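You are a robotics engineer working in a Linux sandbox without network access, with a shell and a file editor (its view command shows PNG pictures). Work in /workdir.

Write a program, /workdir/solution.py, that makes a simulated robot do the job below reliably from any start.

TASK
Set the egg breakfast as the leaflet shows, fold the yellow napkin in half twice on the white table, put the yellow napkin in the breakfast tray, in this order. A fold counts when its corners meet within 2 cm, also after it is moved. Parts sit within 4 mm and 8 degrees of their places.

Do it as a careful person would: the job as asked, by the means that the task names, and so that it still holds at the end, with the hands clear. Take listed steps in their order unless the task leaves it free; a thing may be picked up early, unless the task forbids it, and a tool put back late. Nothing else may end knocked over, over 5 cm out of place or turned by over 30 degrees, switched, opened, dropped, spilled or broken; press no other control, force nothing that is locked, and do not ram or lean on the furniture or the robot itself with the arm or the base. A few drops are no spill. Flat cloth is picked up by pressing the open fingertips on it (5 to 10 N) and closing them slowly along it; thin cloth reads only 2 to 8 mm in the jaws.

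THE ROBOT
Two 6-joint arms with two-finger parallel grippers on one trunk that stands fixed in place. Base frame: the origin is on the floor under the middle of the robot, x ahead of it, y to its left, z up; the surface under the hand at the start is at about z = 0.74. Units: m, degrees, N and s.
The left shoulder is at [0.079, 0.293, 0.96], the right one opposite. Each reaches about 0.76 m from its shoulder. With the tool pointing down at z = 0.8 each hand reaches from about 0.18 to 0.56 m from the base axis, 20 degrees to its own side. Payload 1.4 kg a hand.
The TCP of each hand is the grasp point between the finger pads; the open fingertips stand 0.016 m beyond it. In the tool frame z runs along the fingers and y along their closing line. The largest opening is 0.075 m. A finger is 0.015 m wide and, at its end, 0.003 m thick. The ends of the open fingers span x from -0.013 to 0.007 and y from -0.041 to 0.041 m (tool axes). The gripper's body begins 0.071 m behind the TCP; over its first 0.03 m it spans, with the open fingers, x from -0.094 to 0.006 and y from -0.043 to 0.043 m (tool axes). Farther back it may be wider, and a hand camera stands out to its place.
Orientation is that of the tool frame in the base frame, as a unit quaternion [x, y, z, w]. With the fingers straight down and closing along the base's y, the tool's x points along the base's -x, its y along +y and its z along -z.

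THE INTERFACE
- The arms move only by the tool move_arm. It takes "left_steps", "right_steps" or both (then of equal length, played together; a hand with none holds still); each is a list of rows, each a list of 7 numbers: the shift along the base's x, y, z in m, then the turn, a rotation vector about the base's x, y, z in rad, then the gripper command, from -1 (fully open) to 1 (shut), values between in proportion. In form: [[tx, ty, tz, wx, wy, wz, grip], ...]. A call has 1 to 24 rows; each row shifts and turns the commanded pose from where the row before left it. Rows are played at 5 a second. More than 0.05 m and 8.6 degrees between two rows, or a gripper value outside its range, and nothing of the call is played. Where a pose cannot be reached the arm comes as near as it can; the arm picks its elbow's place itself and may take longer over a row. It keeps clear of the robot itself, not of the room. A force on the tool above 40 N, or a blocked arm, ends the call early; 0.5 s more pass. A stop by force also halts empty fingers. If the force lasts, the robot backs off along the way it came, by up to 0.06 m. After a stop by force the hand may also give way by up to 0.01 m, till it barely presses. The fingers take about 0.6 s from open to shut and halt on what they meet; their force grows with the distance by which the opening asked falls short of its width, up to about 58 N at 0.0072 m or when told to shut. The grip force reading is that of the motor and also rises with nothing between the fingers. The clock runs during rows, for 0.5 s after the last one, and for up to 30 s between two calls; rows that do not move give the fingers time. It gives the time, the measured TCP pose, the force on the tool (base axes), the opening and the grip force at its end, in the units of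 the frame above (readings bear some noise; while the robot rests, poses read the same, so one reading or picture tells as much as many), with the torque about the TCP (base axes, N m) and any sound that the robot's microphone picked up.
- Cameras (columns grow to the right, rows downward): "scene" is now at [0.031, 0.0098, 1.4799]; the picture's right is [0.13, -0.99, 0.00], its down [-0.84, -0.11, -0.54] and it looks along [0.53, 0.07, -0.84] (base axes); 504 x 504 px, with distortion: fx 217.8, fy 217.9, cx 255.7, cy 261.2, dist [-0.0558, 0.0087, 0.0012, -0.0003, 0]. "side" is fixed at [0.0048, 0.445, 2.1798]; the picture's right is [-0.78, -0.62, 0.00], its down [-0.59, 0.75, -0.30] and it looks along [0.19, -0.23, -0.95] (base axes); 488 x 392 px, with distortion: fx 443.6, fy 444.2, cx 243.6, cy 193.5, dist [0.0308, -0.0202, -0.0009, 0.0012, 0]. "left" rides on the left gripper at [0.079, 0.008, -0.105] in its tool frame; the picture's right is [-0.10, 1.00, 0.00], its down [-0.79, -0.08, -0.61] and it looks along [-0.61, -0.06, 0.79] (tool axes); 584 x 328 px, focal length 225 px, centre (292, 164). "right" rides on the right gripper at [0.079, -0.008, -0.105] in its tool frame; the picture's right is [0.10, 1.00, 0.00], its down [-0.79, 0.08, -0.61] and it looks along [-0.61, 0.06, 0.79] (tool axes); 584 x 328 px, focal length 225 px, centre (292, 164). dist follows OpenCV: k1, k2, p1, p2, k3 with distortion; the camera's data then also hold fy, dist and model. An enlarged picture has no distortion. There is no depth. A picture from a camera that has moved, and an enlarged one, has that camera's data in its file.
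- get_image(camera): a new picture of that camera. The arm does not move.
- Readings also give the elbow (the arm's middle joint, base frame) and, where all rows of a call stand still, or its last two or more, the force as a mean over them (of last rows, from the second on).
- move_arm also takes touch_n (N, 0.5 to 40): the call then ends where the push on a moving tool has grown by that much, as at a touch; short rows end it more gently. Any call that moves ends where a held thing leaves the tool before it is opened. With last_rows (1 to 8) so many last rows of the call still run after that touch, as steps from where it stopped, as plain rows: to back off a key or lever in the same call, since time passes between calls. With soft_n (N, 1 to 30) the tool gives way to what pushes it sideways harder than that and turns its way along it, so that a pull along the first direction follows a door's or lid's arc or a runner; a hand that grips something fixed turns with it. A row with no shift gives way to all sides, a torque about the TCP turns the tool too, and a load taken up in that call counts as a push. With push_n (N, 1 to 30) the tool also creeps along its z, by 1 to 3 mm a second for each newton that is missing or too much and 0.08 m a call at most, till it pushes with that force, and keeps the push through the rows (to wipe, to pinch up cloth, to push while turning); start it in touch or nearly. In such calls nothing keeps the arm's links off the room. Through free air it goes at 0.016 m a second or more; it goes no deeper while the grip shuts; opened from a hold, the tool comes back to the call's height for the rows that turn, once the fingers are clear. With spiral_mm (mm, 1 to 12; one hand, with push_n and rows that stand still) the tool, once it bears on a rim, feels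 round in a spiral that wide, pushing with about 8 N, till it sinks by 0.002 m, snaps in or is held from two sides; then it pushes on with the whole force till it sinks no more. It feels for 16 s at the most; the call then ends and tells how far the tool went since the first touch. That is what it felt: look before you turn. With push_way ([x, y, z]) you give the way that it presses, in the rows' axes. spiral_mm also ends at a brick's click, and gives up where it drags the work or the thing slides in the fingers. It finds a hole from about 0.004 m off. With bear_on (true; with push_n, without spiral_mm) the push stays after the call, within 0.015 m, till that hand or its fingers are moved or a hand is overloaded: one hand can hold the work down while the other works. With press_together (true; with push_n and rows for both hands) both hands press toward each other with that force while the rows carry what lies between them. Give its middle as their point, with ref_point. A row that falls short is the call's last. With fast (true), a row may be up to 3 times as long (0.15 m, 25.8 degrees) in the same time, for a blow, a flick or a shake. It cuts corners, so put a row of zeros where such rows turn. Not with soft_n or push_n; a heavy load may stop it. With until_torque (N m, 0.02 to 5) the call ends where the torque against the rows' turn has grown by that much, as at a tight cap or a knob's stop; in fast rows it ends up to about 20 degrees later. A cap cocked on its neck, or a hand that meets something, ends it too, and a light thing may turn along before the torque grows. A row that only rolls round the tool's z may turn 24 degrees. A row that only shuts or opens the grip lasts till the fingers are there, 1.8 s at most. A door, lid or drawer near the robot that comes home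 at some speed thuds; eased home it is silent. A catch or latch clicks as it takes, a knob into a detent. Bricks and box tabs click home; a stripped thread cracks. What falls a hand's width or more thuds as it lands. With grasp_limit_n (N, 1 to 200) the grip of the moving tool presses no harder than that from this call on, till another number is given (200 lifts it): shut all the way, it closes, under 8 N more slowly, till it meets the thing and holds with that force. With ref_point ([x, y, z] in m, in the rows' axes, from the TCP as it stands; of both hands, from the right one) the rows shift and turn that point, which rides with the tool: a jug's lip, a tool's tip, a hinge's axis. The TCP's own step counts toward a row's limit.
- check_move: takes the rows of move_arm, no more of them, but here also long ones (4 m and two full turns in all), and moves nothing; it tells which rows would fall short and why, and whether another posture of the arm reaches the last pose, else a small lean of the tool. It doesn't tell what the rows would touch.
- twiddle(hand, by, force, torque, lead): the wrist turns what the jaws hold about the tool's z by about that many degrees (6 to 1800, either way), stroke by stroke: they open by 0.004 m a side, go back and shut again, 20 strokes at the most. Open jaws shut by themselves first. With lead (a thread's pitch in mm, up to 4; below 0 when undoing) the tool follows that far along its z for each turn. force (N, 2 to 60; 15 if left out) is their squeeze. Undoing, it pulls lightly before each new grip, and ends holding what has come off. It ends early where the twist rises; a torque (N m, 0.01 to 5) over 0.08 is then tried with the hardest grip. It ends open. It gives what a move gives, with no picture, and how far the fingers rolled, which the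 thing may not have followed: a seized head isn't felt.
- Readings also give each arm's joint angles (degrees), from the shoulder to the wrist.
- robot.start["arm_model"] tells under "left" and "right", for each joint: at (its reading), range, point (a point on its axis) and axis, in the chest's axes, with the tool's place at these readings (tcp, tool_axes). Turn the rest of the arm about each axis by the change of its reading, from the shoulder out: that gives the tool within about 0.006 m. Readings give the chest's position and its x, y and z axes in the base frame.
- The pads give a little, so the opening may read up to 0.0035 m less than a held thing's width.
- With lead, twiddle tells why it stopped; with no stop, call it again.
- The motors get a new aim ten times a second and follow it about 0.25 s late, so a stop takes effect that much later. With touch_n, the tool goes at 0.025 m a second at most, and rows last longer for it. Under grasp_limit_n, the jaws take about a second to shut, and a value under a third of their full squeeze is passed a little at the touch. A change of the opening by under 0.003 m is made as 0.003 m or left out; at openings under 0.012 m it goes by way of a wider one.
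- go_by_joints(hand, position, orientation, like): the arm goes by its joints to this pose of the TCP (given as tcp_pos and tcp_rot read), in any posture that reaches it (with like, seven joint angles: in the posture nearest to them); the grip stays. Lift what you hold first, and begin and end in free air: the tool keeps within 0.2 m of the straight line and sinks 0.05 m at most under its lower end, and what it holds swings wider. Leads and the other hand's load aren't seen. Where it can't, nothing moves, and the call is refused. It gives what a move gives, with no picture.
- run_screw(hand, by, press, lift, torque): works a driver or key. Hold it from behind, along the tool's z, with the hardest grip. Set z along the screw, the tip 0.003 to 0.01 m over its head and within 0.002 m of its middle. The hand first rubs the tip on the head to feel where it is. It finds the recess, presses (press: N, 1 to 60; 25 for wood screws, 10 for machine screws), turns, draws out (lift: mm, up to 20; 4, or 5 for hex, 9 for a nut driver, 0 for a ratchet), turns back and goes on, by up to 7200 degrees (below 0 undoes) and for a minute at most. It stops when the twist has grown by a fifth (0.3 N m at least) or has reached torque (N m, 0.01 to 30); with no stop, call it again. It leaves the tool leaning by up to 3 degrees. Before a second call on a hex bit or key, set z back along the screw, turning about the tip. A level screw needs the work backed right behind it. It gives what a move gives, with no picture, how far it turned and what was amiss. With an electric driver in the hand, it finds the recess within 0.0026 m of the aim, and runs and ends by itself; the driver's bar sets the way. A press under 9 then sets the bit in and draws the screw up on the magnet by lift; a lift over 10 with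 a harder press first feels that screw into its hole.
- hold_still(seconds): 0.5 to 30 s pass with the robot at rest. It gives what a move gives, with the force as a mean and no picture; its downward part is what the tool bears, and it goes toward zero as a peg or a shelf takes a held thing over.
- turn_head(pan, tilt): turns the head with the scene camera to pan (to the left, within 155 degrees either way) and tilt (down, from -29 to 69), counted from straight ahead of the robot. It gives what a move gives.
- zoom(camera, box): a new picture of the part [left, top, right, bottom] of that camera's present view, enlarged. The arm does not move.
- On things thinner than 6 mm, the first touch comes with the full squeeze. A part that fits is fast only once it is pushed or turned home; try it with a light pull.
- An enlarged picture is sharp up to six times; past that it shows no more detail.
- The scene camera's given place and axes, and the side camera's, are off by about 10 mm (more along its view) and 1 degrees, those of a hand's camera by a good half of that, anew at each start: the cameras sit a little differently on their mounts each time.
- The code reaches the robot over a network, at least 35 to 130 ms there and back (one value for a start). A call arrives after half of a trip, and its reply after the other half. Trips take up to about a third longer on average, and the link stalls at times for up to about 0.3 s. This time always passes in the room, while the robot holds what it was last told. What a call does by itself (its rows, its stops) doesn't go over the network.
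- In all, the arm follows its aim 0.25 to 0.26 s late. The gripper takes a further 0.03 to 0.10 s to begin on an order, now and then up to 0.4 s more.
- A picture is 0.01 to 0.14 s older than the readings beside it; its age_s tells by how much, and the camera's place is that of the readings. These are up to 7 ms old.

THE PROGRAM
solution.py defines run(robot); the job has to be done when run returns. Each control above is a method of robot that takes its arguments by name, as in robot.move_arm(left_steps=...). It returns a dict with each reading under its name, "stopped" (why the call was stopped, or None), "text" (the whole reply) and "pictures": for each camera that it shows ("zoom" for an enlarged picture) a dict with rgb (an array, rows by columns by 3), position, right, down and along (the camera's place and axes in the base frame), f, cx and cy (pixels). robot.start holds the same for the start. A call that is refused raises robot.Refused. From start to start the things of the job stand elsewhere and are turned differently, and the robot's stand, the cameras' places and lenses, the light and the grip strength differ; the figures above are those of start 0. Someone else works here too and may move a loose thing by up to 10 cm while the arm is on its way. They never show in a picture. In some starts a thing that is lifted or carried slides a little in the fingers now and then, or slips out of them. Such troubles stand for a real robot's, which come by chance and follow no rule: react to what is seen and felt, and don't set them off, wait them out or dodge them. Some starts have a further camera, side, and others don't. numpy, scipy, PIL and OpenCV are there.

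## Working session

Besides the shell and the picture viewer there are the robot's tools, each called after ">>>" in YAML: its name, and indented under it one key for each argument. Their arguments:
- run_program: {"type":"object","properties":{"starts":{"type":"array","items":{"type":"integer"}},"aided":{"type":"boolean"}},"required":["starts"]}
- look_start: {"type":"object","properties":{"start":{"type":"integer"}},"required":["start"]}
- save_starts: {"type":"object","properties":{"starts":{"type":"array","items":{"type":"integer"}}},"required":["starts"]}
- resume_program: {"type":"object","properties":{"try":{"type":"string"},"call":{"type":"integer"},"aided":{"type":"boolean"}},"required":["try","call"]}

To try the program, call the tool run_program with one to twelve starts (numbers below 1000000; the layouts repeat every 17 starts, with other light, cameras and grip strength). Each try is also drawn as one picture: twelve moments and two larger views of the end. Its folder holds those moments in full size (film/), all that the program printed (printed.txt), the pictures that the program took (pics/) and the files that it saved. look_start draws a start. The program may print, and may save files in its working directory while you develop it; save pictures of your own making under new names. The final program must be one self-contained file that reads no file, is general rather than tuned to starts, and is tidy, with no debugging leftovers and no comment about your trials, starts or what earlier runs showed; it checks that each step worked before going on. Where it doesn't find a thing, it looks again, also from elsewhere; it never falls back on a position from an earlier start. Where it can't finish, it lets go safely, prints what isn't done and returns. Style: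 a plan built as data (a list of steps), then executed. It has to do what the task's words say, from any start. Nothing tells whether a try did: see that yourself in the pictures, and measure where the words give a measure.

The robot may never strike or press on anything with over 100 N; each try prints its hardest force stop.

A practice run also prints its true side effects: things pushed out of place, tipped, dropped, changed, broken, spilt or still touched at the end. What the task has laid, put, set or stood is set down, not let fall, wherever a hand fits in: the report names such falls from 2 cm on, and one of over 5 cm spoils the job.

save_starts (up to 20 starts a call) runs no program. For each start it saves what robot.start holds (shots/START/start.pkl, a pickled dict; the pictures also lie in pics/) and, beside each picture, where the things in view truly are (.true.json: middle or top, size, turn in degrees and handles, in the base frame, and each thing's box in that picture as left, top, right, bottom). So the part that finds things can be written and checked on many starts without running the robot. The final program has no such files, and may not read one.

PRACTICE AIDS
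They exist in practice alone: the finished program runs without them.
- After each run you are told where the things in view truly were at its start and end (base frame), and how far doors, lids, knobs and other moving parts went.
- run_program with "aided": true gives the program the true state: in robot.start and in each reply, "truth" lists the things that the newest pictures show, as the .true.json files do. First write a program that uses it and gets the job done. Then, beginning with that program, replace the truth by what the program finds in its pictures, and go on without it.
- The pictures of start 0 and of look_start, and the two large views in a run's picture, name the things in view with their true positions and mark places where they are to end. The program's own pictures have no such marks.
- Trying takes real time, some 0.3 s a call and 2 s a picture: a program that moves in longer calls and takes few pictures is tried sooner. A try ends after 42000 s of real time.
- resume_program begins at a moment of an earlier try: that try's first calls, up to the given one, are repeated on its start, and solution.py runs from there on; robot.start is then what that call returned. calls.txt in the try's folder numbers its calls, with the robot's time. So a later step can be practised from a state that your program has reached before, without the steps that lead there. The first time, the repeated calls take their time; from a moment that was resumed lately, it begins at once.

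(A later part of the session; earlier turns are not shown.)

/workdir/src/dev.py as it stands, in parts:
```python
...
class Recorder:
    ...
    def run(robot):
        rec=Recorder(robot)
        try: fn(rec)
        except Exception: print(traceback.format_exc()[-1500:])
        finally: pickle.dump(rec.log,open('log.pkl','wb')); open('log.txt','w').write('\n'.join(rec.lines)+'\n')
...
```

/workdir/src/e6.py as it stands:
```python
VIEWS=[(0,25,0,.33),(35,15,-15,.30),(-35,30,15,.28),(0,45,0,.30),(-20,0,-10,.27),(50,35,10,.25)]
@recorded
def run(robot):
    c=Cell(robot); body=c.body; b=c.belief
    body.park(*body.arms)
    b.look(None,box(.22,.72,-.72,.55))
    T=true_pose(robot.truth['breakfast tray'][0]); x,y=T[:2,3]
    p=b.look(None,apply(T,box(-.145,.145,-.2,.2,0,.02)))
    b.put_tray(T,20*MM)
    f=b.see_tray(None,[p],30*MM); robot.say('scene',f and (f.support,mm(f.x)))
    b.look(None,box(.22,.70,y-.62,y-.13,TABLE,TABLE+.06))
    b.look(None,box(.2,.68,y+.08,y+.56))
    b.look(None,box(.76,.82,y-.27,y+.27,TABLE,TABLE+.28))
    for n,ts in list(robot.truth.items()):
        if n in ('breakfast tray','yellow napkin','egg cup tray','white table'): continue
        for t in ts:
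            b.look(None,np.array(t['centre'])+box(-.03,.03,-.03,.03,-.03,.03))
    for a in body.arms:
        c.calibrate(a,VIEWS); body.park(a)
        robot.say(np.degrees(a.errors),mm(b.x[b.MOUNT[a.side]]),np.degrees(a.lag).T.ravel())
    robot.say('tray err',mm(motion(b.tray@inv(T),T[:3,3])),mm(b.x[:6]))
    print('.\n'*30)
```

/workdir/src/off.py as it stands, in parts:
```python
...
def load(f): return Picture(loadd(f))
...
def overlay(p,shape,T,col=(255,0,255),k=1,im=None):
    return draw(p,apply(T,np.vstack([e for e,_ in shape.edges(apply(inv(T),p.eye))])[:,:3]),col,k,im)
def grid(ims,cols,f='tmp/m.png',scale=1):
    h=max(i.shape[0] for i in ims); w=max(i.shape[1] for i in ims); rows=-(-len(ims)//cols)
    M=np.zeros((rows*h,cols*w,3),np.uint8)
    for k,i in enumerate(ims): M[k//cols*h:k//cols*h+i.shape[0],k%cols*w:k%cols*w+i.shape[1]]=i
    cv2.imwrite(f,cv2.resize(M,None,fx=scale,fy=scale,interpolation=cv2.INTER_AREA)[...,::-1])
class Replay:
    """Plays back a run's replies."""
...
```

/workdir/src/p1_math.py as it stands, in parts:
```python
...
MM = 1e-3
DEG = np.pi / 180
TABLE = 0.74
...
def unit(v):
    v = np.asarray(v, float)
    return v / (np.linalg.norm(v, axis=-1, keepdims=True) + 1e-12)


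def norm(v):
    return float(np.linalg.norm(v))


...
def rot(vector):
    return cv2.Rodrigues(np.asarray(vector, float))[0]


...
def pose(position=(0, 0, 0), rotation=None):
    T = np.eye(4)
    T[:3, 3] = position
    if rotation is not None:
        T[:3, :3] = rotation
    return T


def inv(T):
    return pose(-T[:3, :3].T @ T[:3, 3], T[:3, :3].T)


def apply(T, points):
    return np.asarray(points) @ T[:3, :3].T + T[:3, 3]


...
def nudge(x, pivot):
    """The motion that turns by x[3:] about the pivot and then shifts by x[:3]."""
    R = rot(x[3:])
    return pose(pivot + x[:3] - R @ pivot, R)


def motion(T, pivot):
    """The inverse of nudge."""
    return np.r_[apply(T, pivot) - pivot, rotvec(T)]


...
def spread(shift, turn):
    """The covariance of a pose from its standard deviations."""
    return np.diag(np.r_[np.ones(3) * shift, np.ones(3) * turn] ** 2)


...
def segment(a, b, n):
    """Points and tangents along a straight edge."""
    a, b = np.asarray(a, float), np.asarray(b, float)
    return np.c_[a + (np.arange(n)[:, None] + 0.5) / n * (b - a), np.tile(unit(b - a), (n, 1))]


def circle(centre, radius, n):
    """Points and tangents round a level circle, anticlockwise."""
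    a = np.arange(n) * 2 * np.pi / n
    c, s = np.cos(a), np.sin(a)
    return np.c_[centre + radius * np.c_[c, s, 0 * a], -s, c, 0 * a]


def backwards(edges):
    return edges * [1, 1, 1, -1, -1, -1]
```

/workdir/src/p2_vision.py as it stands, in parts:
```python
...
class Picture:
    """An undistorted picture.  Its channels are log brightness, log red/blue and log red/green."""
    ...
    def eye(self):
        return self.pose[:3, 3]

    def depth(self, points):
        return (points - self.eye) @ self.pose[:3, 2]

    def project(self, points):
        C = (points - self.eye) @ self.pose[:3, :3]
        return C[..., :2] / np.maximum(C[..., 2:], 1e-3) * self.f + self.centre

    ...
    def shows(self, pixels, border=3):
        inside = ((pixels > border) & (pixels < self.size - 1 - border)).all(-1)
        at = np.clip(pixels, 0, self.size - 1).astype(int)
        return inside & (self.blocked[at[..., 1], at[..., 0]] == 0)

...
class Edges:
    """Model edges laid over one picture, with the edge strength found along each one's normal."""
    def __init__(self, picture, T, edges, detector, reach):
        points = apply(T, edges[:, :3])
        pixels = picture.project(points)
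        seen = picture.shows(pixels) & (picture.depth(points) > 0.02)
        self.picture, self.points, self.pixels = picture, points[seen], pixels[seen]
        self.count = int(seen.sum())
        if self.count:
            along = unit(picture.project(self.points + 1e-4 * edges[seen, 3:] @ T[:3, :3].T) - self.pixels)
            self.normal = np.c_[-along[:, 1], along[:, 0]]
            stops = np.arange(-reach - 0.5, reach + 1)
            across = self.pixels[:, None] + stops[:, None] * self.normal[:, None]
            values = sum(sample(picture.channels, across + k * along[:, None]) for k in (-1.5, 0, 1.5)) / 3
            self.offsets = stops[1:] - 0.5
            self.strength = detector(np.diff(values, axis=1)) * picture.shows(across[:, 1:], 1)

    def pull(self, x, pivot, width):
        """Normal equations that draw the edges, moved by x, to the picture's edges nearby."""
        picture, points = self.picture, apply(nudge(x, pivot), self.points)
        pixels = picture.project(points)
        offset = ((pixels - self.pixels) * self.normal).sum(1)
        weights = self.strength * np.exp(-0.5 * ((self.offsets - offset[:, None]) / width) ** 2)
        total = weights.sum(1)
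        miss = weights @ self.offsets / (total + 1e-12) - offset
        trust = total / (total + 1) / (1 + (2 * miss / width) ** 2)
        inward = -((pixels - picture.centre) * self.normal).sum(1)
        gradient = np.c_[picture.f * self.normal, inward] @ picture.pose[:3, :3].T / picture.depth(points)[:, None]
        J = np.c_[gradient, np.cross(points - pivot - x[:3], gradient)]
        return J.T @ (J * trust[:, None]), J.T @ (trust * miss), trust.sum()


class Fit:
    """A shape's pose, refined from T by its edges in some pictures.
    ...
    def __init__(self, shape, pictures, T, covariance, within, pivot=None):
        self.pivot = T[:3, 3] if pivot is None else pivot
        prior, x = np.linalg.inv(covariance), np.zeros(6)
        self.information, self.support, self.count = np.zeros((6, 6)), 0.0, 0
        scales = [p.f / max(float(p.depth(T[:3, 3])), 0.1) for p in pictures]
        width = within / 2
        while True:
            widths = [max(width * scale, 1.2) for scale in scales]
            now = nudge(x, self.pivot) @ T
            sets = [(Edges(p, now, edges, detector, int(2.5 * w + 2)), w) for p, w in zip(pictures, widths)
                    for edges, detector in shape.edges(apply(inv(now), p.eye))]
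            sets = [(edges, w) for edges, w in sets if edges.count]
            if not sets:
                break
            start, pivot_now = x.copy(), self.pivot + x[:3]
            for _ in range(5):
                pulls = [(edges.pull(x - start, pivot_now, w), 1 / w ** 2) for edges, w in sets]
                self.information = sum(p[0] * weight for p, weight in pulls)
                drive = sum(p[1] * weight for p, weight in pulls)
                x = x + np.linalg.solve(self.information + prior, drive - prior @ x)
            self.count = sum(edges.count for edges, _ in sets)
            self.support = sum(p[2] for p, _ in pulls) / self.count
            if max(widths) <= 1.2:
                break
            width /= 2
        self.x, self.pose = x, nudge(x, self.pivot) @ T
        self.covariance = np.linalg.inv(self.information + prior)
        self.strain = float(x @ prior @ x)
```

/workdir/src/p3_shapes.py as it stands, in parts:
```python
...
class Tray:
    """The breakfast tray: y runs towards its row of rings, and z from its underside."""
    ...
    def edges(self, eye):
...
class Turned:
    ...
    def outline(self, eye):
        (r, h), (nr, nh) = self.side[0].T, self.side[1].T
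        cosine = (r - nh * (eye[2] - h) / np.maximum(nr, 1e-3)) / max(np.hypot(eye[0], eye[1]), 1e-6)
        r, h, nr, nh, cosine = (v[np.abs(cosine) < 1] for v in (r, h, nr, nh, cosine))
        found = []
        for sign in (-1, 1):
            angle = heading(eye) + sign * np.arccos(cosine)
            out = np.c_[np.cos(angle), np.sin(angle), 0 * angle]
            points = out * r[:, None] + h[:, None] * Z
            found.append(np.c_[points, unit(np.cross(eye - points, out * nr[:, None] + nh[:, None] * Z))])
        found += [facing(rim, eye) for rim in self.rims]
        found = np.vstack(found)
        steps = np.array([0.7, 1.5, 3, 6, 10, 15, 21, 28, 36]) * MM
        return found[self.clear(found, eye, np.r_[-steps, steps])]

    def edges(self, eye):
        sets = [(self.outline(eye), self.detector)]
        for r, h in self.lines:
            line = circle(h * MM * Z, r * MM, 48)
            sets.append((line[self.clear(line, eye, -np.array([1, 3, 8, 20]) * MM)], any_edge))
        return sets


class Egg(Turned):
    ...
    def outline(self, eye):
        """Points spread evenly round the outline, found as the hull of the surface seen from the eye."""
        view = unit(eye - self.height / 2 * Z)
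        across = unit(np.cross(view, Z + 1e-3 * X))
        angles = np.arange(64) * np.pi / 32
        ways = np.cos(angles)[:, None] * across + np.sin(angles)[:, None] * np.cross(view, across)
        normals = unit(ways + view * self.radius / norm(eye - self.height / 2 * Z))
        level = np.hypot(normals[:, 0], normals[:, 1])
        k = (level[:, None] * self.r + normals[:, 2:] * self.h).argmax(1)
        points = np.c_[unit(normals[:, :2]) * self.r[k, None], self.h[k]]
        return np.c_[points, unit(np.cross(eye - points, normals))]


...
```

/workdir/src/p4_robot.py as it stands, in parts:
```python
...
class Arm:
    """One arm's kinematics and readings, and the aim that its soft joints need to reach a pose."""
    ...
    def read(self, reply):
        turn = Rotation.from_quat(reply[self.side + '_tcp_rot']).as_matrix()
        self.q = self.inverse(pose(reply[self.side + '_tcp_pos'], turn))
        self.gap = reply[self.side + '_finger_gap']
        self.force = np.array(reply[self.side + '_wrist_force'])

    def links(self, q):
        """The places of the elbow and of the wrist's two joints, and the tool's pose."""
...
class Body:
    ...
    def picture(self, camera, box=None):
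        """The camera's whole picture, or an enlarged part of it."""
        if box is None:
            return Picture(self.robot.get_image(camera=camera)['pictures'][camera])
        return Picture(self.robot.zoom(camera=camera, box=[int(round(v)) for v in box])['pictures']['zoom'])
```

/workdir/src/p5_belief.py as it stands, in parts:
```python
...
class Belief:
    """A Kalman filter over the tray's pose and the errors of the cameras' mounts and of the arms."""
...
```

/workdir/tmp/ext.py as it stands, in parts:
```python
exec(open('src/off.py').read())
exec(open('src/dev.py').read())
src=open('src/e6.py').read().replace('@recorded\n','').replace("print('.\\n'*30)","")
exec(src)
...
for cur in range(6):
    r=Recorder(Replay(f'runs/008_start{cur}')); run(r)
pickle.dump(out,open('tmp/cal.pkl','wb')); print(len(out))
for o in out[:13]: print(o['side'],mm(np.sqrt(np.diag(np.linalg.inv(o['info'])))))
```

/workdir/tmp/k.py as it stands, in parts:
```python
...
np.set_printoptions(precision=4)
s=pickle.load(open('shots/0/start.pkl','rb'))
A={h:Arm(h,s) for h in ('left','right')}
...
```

```bash
cd /workdir; cat > tmp/bat.py <<'E'
exec(open('src/off.py').read())
D=[d for d in pickle.load(open('tmp/cal.pkl','rb')) if d['side']]
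s=pickle.load(open('shots/0/start.pkl','rb')); A={h:Arm(h,s) for h in('left','right')}
def geo(a,q):
    el,kn,wr,T=a.links(q); pl=rot(q[0]*Z); sh=a.base+0.02*pl[:,0]
    hand=pl@rot((q[1]+q[2]+q[3]-np.pi/2)*Y)
    ax=np.array([Z,pl[:,1],pl[:,1],pl[:,1],hand[:,2],T[:3,2]]); pts=np.array([a.base,sh,el,kn,wr,wr])
    masses=[(1,(sh+el)/2,1.3),(2,(el+kn)/2,1.0),(3,kn*.3+wr*.7,.45),(4,wr+.03*T[:3,2],.35),(5,apply(T,[-.035,0,-.085]),.75)]
    tau=np.array([sum(np.cross(p-pts[j],[0,0,-9.81*m])@ax[j] for k,p,m in masses if k>=j) for j in range(6)])
    return ax,pts,tau,T
rows=[];names=[]
runs=sorted({d['run'] for d in D})
def build(feat,sd_shared,extra=None):
    ns=len(sd_shared); per=3+2*(6+6+(extra or 0)); n=ns+per*len(runs)
    sd=np.r_[sd_shared,np.tile(np.r_[.5e-3,.5e-3,.3*DEG,np.tile(np.r_[np.radians([1,1,1,2,2,2]),[.5e-3,.5e-3,1e-3,5e-3,5e-3,5e-3],[.1*DEG]*(extra or 0)],2)],len(runs))]
    Hs=[];rs=[];Ws=[]
    for d in D:
        a=A[d['side']]; ax,pts,tau,T=geo(a,d['q']); piv=d['truth'][:3,3]
        cam=T@d['mount']; seen=cam@d['rel']
        r=motion(d['truth']@inv(seen),piv)
        J=np.array([np.r_[np.cross(ax[j],piv-pts[j]),ax[j]] for j in range(6)]).T
        H=np.zeros((6,n)); o=ns+per*runs.index(d['run'])
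        H[0,o]=H[1,o+1]=H[5,o+2]=-1
        o+=3+(per-3)//2*(d['side']=='right'); H[:,o:o+6]=J
        R=cam[:3,:3]
        for k in range(3):
            H[:3,o+6+k]=R[:,k]; H[:,o+9+k]=np.r_[np.cross(R[:,k],T[:3,3]-cam[:3,3])*-1+np.cross(R[:,k],piv-cam[:3,3]),R[:,k]]
        if extra: H[:,o+12:o+12+extra]=(J*tau)[:,1:1+extra]
        F=feat(d,tau); H[:,:ns]=J@F
        C=np.linalg.inv(d['info'])+spread(.5e-3,1.5e-3)
        Hs.append(H);rs.append(r);Ws.append(np.linalg.inv(C))
    N=np.diag(1/sd**2)+sum(H.T@W@H for H,W in zip(Hs,Ws)); x=np.linalg.solve(N,sum(H.T@W@r for H,W,r in zip(Hs,Ws,rs)))
    res=np.array([r-H@x for H,r in zip(Hs,rs)])
    chi=sum(e@W@e for e,W in zip(res,Ws))+((x/sd)**2).sum()
    print('chi',round(chi),'logdet',round(np.linalg.slogdet(N*np.outer(sd,sd))[1]),'rms',mm(res.std(0)),'\n shared',np.degrees(x[:ns]),'\n     sd',np.degrees(np.sqrt(np.diag(np.linalg.inv(N))[:ns])))
    return x,res,per,ns
def mm(v): return np.round(np.asarray(v)*1000,1)
print(np.array([geo(A[d['side']],d['q'])[2] for d in D[:12]]))
build(lambda d,t:np.zeros((6,1)),[1e-6])
build(lambda d,t:np.diag(t),[.01]*6)
build(lambda d,t:np.diag(d['way']),[.01]*6)
build(lambda d,t:np.c_[np.diag(t),np.diag(d['way'])],[.01]*12)
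x,res,per,ns=build(lambda d,t:np.c_[np.diag(t),np.diag(d['way']),np.diag(np.tanh(t/.05))],[.01]*18)
x,res,per,ns=build(lambda d,t:np.c_[np.diag(t),np.diag(d['way']),np.diag(np.tanh(t/.05))],[.01]*18,3)
print(mm(res.reshape(6,12,6).mean(0)))
print(np.degrees(x[ns:].reshape(6,-1)[:,3:].reshape(12,-1)[:,:6]))
E
python3 tmp/bat.py
```

```text
[[ 0.    8.18  5.56  0.66 -0.    0.  ]
 [ 0.    9.34  5.53  0.59  0.09  0.02]
 [ 0.    7.68  5.46  0.91  0.04 -0.02]
 [ 0.    5.53  5.37  1.2  -0.   -0.  ]
 [ 0.   11.15  4.91 -0.16  0.09  0.01]
 [ 0.   11.7   5.28  0.22 -0.35 -0.01]
 [ 0.    6.99  5.58  0.67  0.01 -0.  ]
 [ 0.    8.34  5.46  0.59  0.11  0.02]
 [ 0.    6.94  5.41  0.93  0.06 -0.02]
 [ 0.    4.69  5.42  1.21  0.02 -0.  ]
 [ 0.   11.65  4.93 -0.13  0.09  0.01]
 [ 0.   10.59  5.15  0.18 -0.35 -0.01]]
chi 2750 logdet 588 rms [2.6 1.1 1.7 6.5 7.7 4.4] 
 shared [0.] 
     sd [0.]
chi 2524 logdet 613 rms [2.6 1.  1.6 6.2 7.2 4.3] 
 shared [ 0.    0.08  0.04  0.43 -0.22  2.07] 
     sd [0.57 0.01 0.03 0.04 0.09 0.53]
chi 2338 logdet 634 rms [2.4 0.8 1.7 6.5 7.3 4. ] 
 shared [-0.17  0.03  0.01 -0.07 -0.11 -0.1 ] 
     sd [0.01 0.02 0.02 0.02 0.01 0.02]
chi 2160 logdet 658 rms [2.4 0.8 1.6 6.4 7.3 3.9] 
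 shared [ 0.    0.07  0.03  0.42  0.54 -0.39 -0.18  0.03  0.03 -0.03 -0.1  -0.1 ] 
     sd [0.57 0.01 0.03 0.04 0.11 0.55 0.01 0.02 0.02 0.02 0.01 0.02]
chi 2116 logdet 675 rms [2.4 0.8 1.6 6.5 7.4 4.1] 
 shared [ 0.    0.07 -0.03  0.32  1.38 -0.01 -0.2   0.03  0.04 -0.01 -0.14 -0.12  0.   -0.89  0.09  0.11 -0.2  -0.21] 
     sd [0.57 0.01 0.04 0.06 0.21 0.57 0.01 0.02 0.02 0.02 0.02 0.02 0.57 0.27 0.32 0.03 0.05 0.1 ]
chi 1700 logdet 731 rms [2.3 0.8 1.3 6.7 7.6 4.2] 
 shared [ 0.    0.07  0.05  0.36  1.45 -0.01 -0.21  0.05  0.05 -0.01 -0.15 -0.12  0.   -0.9  -0.29  0.09 -0.21 -0.24] 
     sd [0.57 0.03 0.05 0.07 0.21 0.57 0.01 0.02 0.02 0.02 0.02 0.02 0.57 0.27 0.33 0.04 0.05 0.1 ]
[[ -0.2  -0.7  -0.1  -1.5   0.7  -3. ]
 [  0.3   0.1   0.2  -5.8   3.9   0.4]
 [ -0.4   0.4   0.2   1.6   0.1   1.4]
 [  1.3  -0.   -0.6  -2.2  -1.4  -2.7]
 [  0.3   0.5   0.6   3.1   3.3  -3.5]
 [ -2.4  -0.4  -0.9   7.1 -10.    4.3]
 [ -0.1   0.3   0.5  -1.    1.4  -1.2]
 [  0.8   0.4  -0.1  -2.6   5.5  -0.6]
 [ -2.9   0.2  -0.5  -2.7  -9.9  -1.2]
 [ -3.3  -0.5   1.   -0.7  -3.4   2. ]
 [ -0.9  -0.1   0.  -14.2  -8.3  -1.1]
 [  0.3  -0.2   0.8  -2.8   1.   -2.5]]
[[ 0.12  1.   -1.14  2.05  0.79 -0.68]
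 [-0.96  1.41 -0.89  1.65  1.31 -3.64]
 [ 0.61 -0.12 -0.33  2.1  -0.26 -0.24]
 [-0.75  2.21 -1.49  2.93 -0.71 -1.84]
 [ 0.8  -0.4   0.96 -0.43 -1.79 -1.88]
 [ 0.68 -0.51 -0.83  0.52 -2.16  2.07]
 [-0.28 -1.01  1.25 -1.42 -0.07  0.48]
 [-1.24 -0.12 -0.39  0.67  2.5  -0.3 ]
 [-0.04 -0.7  -0.1   0.06  0.63 -4.25]
 [ 0.43 -1.44  0.4  -0.61  0.16  2.1 ]
 [ 0.02 -0.71  0.53 -0.56  0.2  -1.38]
 [ 0.47 -2.36  1.14 -1.41  0.95 -3.76]]
```

```bash
cd /workdir; cat > tmp/ext2.py <<'E'
exec(open('src/off.py').read())
exec(open('src/dev.py').read())
src=open('src/e6.py').read().replace('@recorded\n','').replace("print('.\\n'*30)","")
exec(src)
out=[]
orig=Belief.see_tray
def see(self,arm,pics,within,shape=Tray()):
    fit=orig(self,arm,pics,within,shape)
    if fit:
        p=pics[0]
        out.append(dict(run=cur,side=arm.side if arm else None,rgb=p.rgb,blocked=p.blocked,f=p.f,c=p.centre,cam=inv(self.tray)@p.pose))
    return fit
Belief.see_tray=see
for cur in range(6):
    r=Recorder(Replay(f'runs/008_start{cur}')); run(r)
pickle.dump(out,open('tmp/traypics.pkl','wb'))
E
python3 tmp/ext2.py; cat >> src/off.py <<'E'
def mkpic(o):
    c=o['cam']; p=Picture(dict(rgb=o['rgb'],position=c[:3,3],right=c[:3,0],down=c[:3,1],along=c[:3,2],f=o['f'],cx=o['c'][0]+.5,cy=o['c'][1]+.5)); p.blocked=o['blocked']; return p
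def dots(p,shape,T,k,col=(0,255,255),im=None):
    im=cv2.resize(p.rgb,None,fx=k,fy=k,interpolation=cv2.INTER_CUBIC) if im is None else im
    P=apply(T,np.vstack([e for e,_ in shape.edges(apply(inv(T),p.eye))])[:,:3]); u=p.project(P); u=u[p.shows(u)&(p.depth(P)>.01)]
    for x,y in ((u+.5)*k-.5+.5).astype(int): im[y,x]=col
    return im
E
cat > tmp/v.py <<'E'
exec(open('src/off.py').read())
O=pickle.load(open('tmp/traypics.pkl','rb'))
ims=[]
for i in (9,10):
    p=mkpic(O[i]); f=Fit(Tray(),[p],np.eye(4),spread(.02,.05),3*MM); im=overlay(p,Tray(),f.pose,(0,255,255),3); ims.append(im[:700])
grid(ims,1)
E
python3 tmp/v.py
```

```text
(no output)
```

View /workdir/tmp/m.png

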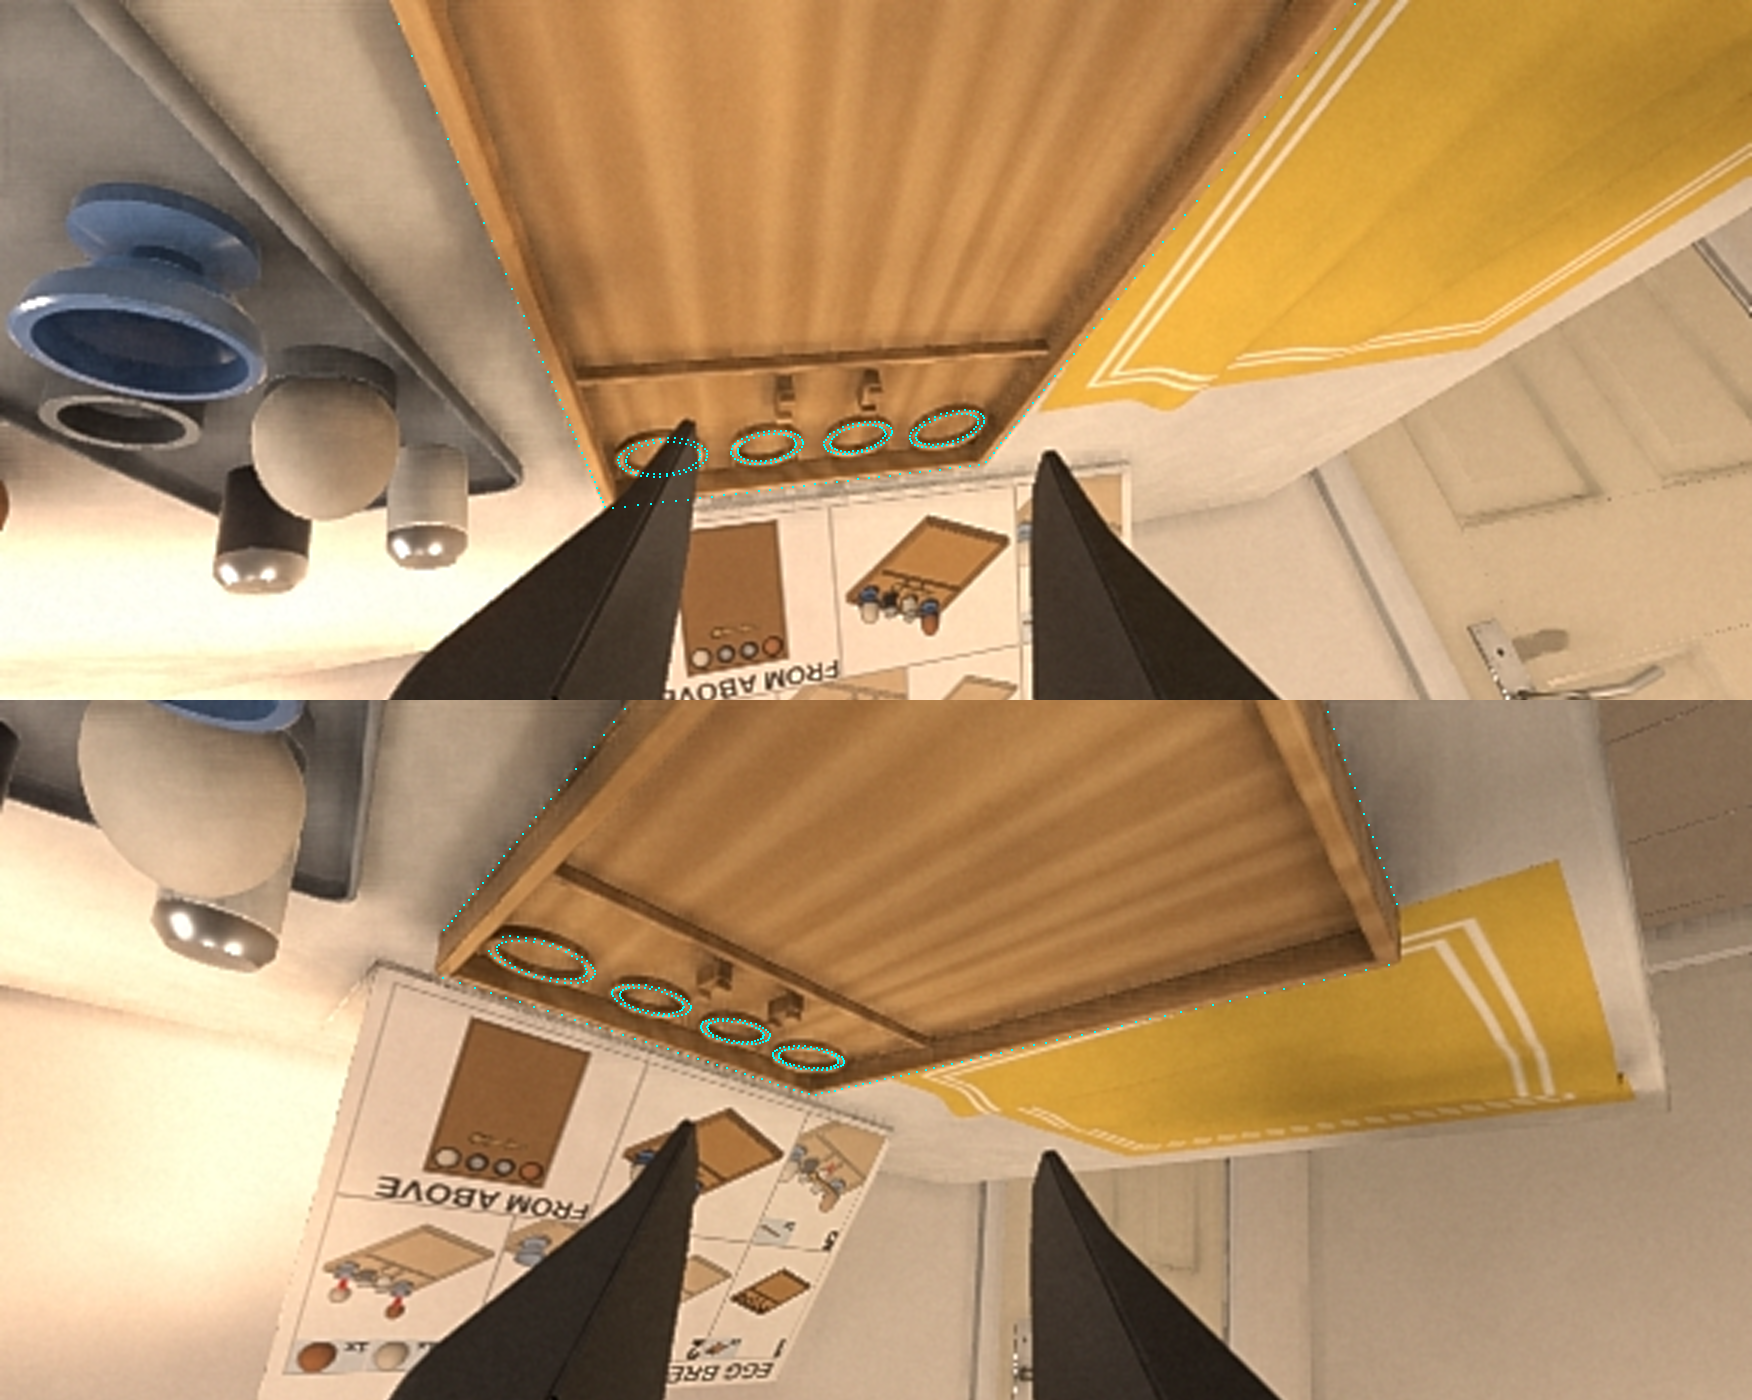

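```bash
cd /workdir; python3 - <<'E'
f='/workdir/src/p1_math.py'; s=open(f).read()
s=s.replace('''"""Points and tangents along a straight edge."""''','''"""Points along a straight edge, each with the step to the next."""''')
s=s.replace("np.tile(unit(b - a), (n, 1))]","np.tile((b - a) / n, (n, 1))]")
s=s.replace('''"""Points and tangents round a level circle, anticlockwise."""''','''"""Points and steps round a level circle, anticlockwise."""''')
s=s.replace("return np.c_[centre + radius * np.c_[c, s, 0 * a], -s, c, 0 * a]","return np.c_[centre + radius * np.c_[c, s, 0 * a], a[1] * radius * np.c_[-s, c, 0 * a]]")
open(f,'w').write(s)
f='/workdir/src/p2_vision.py'; s=open(f).read()
s=s.replace("""            along = unit(picture.project(self.points + 1e-4 * edges[seen, 3:] @ T[:3, :3].T) - self.pixels)
""","""            step = 10 * (picture.project(self.points + 0.1 * edges[seen, 3:] @ T[:3, :3].T) - self.pixels)
            along, self.share = unit(step), np.minimum(np.linalg.norm(step, axis=1) / 5, 1)
""")
s=s.replace("trust = total / (total + 1) / (1 + (2 * miss / width) ** 2)","trust = self.share * total / (total + 1) / (1 + (2 * miss / width) ** 2)")
s=s.replace("""            self.count = sum(edges.count for edges, _ in sets)
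""","""            self.count = sum(edges.share.sum() for edges, _ in sets)
""")
open(f,'w').write(s)
f='/workdir/src/p3_shapes.py'; s=open(f).read()
s=s.replace("found.append(np.c_[points, unit(np.cross(eye","found.append(np.c_[points, 1.5 * MM * unit(np.cross(eye")
s=s.replace("return np.c_[points, unit(np.cross(eye - points, normals))]","return np.c_[points, 2.3 * MM * unit(np.cross(eye - points, normals))]")
open(f,'w').write(s)
E
cat >> src/off.py <<'E'
def measure(p,T,edges,det,width=1.5):
    """measured offsets along normals, for shape fitting"""
    P=apply(T,edges[:,:3]); u=p.project(P); seen=p.shows(u)&(p.depth(P)>.02)
    E=Edges(p,T,edges,det,int(2.5*width+2))
    if not E.count: return None
    off=np.zeros(E.count)
    for _ in range(4):
        w=E.strength*np.exp(-.5*((E.offsets-off[:,None])/width)**2); tot=w.sum(1); off=w@E.offsets/(tot+1e-12)
    return seen,E.pixels+off[:,None]*E.normal,E.normal,E.share*tot/(tot+1)/(1+(off/width)**2)
def shapefit(views,model,th,sd,widths=(3,2,1.5,1.2,1.2),psd=(.02,.05)):
    """views: list of [pictures, T]; model(th,eye,ref)->list of (edges,detector) with a fixed count for given ref"""
    th=np.array(th,float); th0=th.copy(); sd=np.array(sd,float); n=len(th)
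    for width in widths:
        N=np.diag(1/sd**2); g=(th0-th)/sd**2; keep=[]; ss=sw=0
        for v in views:
            pics,T=v[:2]; Js=[];rs=[];ws=[]; piv=T[:3,3]
            for p in pics:
                eye=apply(inv(T),p.eye); base=model(th,eye,th); pert=[model(th+1e-2*e,eye,th) for e in np.eye(n)]
                for k,(ed,det) in enumerate(base):
                    if len(ed)==0: continue
                    m=measure(p,T,ed,det,width)
                    if m is None: continue
                    seen,u,nn,w=m; f=lambda P:((p.project(P[seen])-u)*nn).sum(1); P=apply(T,ed[:,:3]); r=f(P)
                    J=[(f(apply(nudge(1e-5*e,piv),P))-r)/1e-5 for e in np.eye(6)]+[(f(apply(T,q[k][0][:,:3]))-r)/1e-2 for q in pert]
                    Js.append(np.array(J).T); rs.append(r); ws.append(w)
            if not Js: continue
            J=np.vstack(Js); r=np.concatenate(rs); w=np.concatenate(ws)/.5**2; ss+=(w*r*r).sum(); sw+=w.sum()
            A=J.T@(J*w[:,None]); b=-J.T@(w*r); A[:6,:6]+=np.linalg.inv(v[2] if len(v)>2 else spread(*psd))
            Ai=np.linalg.inv(A[:6,:6]); N+=A[6:,6:]-A[6:,:6]@Ai@A[:6,6:]; g+=b[6:]-A[6:,:6]@Ai@b[:6]; keep.append((v,Ai,A[:6,6:],b[:6]))
        d=np.linalg.solve(N,g); th+=d
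        for v,Ai,B,b in keep: v[1]=nudge(Ai@(b-B@d),v[1][:3,3])@v[1]
    print('rms px',round(np.sqrt(ss/sw),3),'\n th',th,'\n sd',np.sqrt(np.diag(np.linalg.inv(N))))
    return th
E
cat > tmp/sf.py <<'E'
exec(open('src/off.py').read())
O=pickle.load(open('tmp/traypics.pkl','rb'))
def model(th,eye,ref,rings=True):
    w,l,H,rho,low,ry,rt,xo,xi,rio,roo,rii,roi=th*MM; out=[]
    for (a,b,n) in (((-1,-1),(1,-1),34),((1,-1),(1,1),49),((1,1),(-1,1),34),((-1,1),(-1,-1),49)):
        e=segment([a[0]*w,a[1]*l,0],[b[0]*w,b[1]*l,0],n)[1:-1]; o=unit(np.cross(e[0,3:],Z)); s=(eye-e[0,:3])@o
        if s>0: e[:,:3]+=low*o
        else:
            nn=unit(o*(eye[2]-H)-s*Z); e[:,:3]+=H*Z+rho*(nn-o-Z)
        out.append(e)
    sets=[(np.vstack(out),wood_edge)]
    if rings:
        t=[]
        for x,ri,ro in ((-xo,rio,roo),(-xi,rii,roi),(xi,rii,roi),(xo,rio,roo)):
            c=np.array([x,ry,rt]); t+=[circle(c,ro,40),backwards(circle(c,ri,36))]
        sets.append((np.vstack(t),lit_edge))
    return sets
th0=[120,172,22,1,0,135,11.5,84,27,19.7,23.5,16.7,20.5]; sd=[.02,1,1,1,.5,1,1,1,1,1,1,1,1]
print('     w l H rho low ry rt xo xi rio roo rii roi')
for name,sel in (('scene',[o for o in O if not o['side']]),('hand',[o for o in O if o['side']][::2])):
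    V=[[[mkpic(o)],np.eye(4)] for o in sel]; print(name); shapefit(V,model,th0,sd)
V=[]
T=pose([.46,-.02,TABLE],rot(-96*DEG*Z))
for full,zs in ((28,(29,30)),(33,(34,35)),(37,(38,39))):
    ps=[load(glob.glob(f'runs/007_start0/pics/{k:03d}_*.png')[0]) for k in (full,*zs)]
    f=Fit(Tray(),ps[:1],T,spread(.02,.05),30*MM); f=Fit(Tray(),ps,f.pose,spread(.01,.03),4*MM); V.append([ps,f.pose]); print(f.support)
print('close'); shapefit(V,model,th0,sd,(5,3,2,2,1.5,1.5))
pickle.dump([v[1] for v in V],open('tmp/close.pkl','wb'))
E
time python3 tmp/sf.py
```

```text
     w l H rho low ry rt xo xi rio roo rii roi
scene
rms px 0.298 
 th [120.   171.48  21.45   1.9   -0.31 133.16  11.61  83.82  26.94  19.92  23.43  16.95  20.36] 
 sd [0.02 0.15 0.76 0.81 0.13 0.21 0.69 0.06 0.03 0.03 0.03 0.03 0.03]
hand
rms px 0.547 
 th [120.   171.82  19.28   2.78  -0.9  131.6    8.52  85.08  27.14  24.1   20.68  21.1   16.14] 
 sd [0.02 0.13 0.38 0.57 0.17 0.24 0.34 0.12 0.06 0.05 0.05 0.05 0.06]
0.2590358406924208
0.6740946834205376
0.5681290198205058
close
rms px 0.909 
 th [120.   171.1   26.36  22.06   0.   132.4    7.1   82.74  26.57  19.36  23.31  16.4   20.35] 
 sd [0.02 0.25 0.71 0.41 0.5  0.3  0.71 0.1  0.03 0.03 0.04 0.02 0.03]
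real	0m6.829s
user	0m6.390s
sys	0m0.288s
```

```bash
cd /workdir; cat > tmp/sf2.py <<'E'
exec(open('tmp/sf.py').read().split("print('     w l")[0])
th0=[120,172,22,2,-.3,133,11.5,84,27,19.9,23.5,16.9,20.5]; sd=[.02,.02,.02,1,.5,1,1,1,1,1,1,1,1]
print('     w l H rho low ry rt xo xi rio roo rii roi')
V=[[[mkpic(o)],np.eye(4)] for o in O if o['side']]; shapefit(V,lambda *a:model(*a,rings=False),th0,[.02,1,1,1,1]+[.01]*8)
Tray.RING_Y=133*MM
V=[]
T=pose([.46,-.02,TABLE],rot(-96*DEG*Z))
for full,zs in ((28,(29,30)),(33,(34,35)),(37,(38,39))):
    ps=[load(glob.glob(f'runs/007_start0/pics/{k:03d}_*.png')[0]) for k in (full,*zs)]
    f=Fit(Tray(False),ps[:1],T,spread(.02,.05),30*MM); f=Fit(Tray(),ps,f.pose,spread(.005,.02),4*MM); V.append([ps,f.pose]); print(f.support)
sd[3]=.3
print('close'); th=shapefit(V,model,th0,sd,(5,3,2,2,1.5,1.5))
V2=[[[mkpic(o)],np.eye(4)] for o in O if not o['side']]
print('scene'); shapefit(V2,model,th0,sd,(2,1.5,1.5))
print('both'); th=shapefit(V+V2,model,th,sd,(2,1.5,1.5))
pickle.dump([v[1] for v in V],open('tmp/close.pkl','wb'))
class S:
    def edges(s,eye): return model(th,eye,th)
grid([overlay(v[0][1],S(),v[1],(0,255,255),2) for v in V]+[overlay(V2[0][0][0],S(),V2[0][1],(0,255,255),3)[:656,150:1318]],2,scale=.8)
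E
time python3 tmp/sf2.py
```

```text
     w l H rho low ry rt xo xi rio roo rii roi
rms px 0.282 
 th [120.   172.36  21.82   3.59   0.45 133.    11.5   84.    27.    19.9   23.5   16.9   20.5 ] 
 sd [0.02 0.19 0.69 0.87 0.4  0.01 0.01 0.01 0.01 0.01 0.01 0.01 0.01]
0.5496319262878645
0.6472496760747111
0.5509528423275664
close
rms px 0.59 
 th [120.01 171.99  22.     1.6   -0.3  133.9   12.27  84.09  27.01  19.63  23.86  16.66  20.84] 
 sd [0.02 0.02 0.02 0.26 0.5  0.13 0.08 0.07 0.03 0.02 0.03 0.02 0.02]
scene
rms px 0.426 
 th [120.03 171.98  22.     2.27  -0.6  133.08  12.24  83.86  26.93  20.12  23.42  17.1   20.31] 
 sd [0.02 0.02 0.02 0.29 0.12 0.21 0.34 0.06 0.03 0.03 0.03 0.03 0.03]
both
rms px 0.51 
 th [120.04 171.97  22.     1.63  -0.52 133.45  12.49  83.94  26.96  19.71  23.72  16.68  20.76] 
 sd [0.02 0.02 0.02 0.23 0.1  0.08 0.08 0.04 0.02 0.02 0.02 0.01 0.01]
real	0m7.925s
user	0m7.745s
sys	0m0.305s
```

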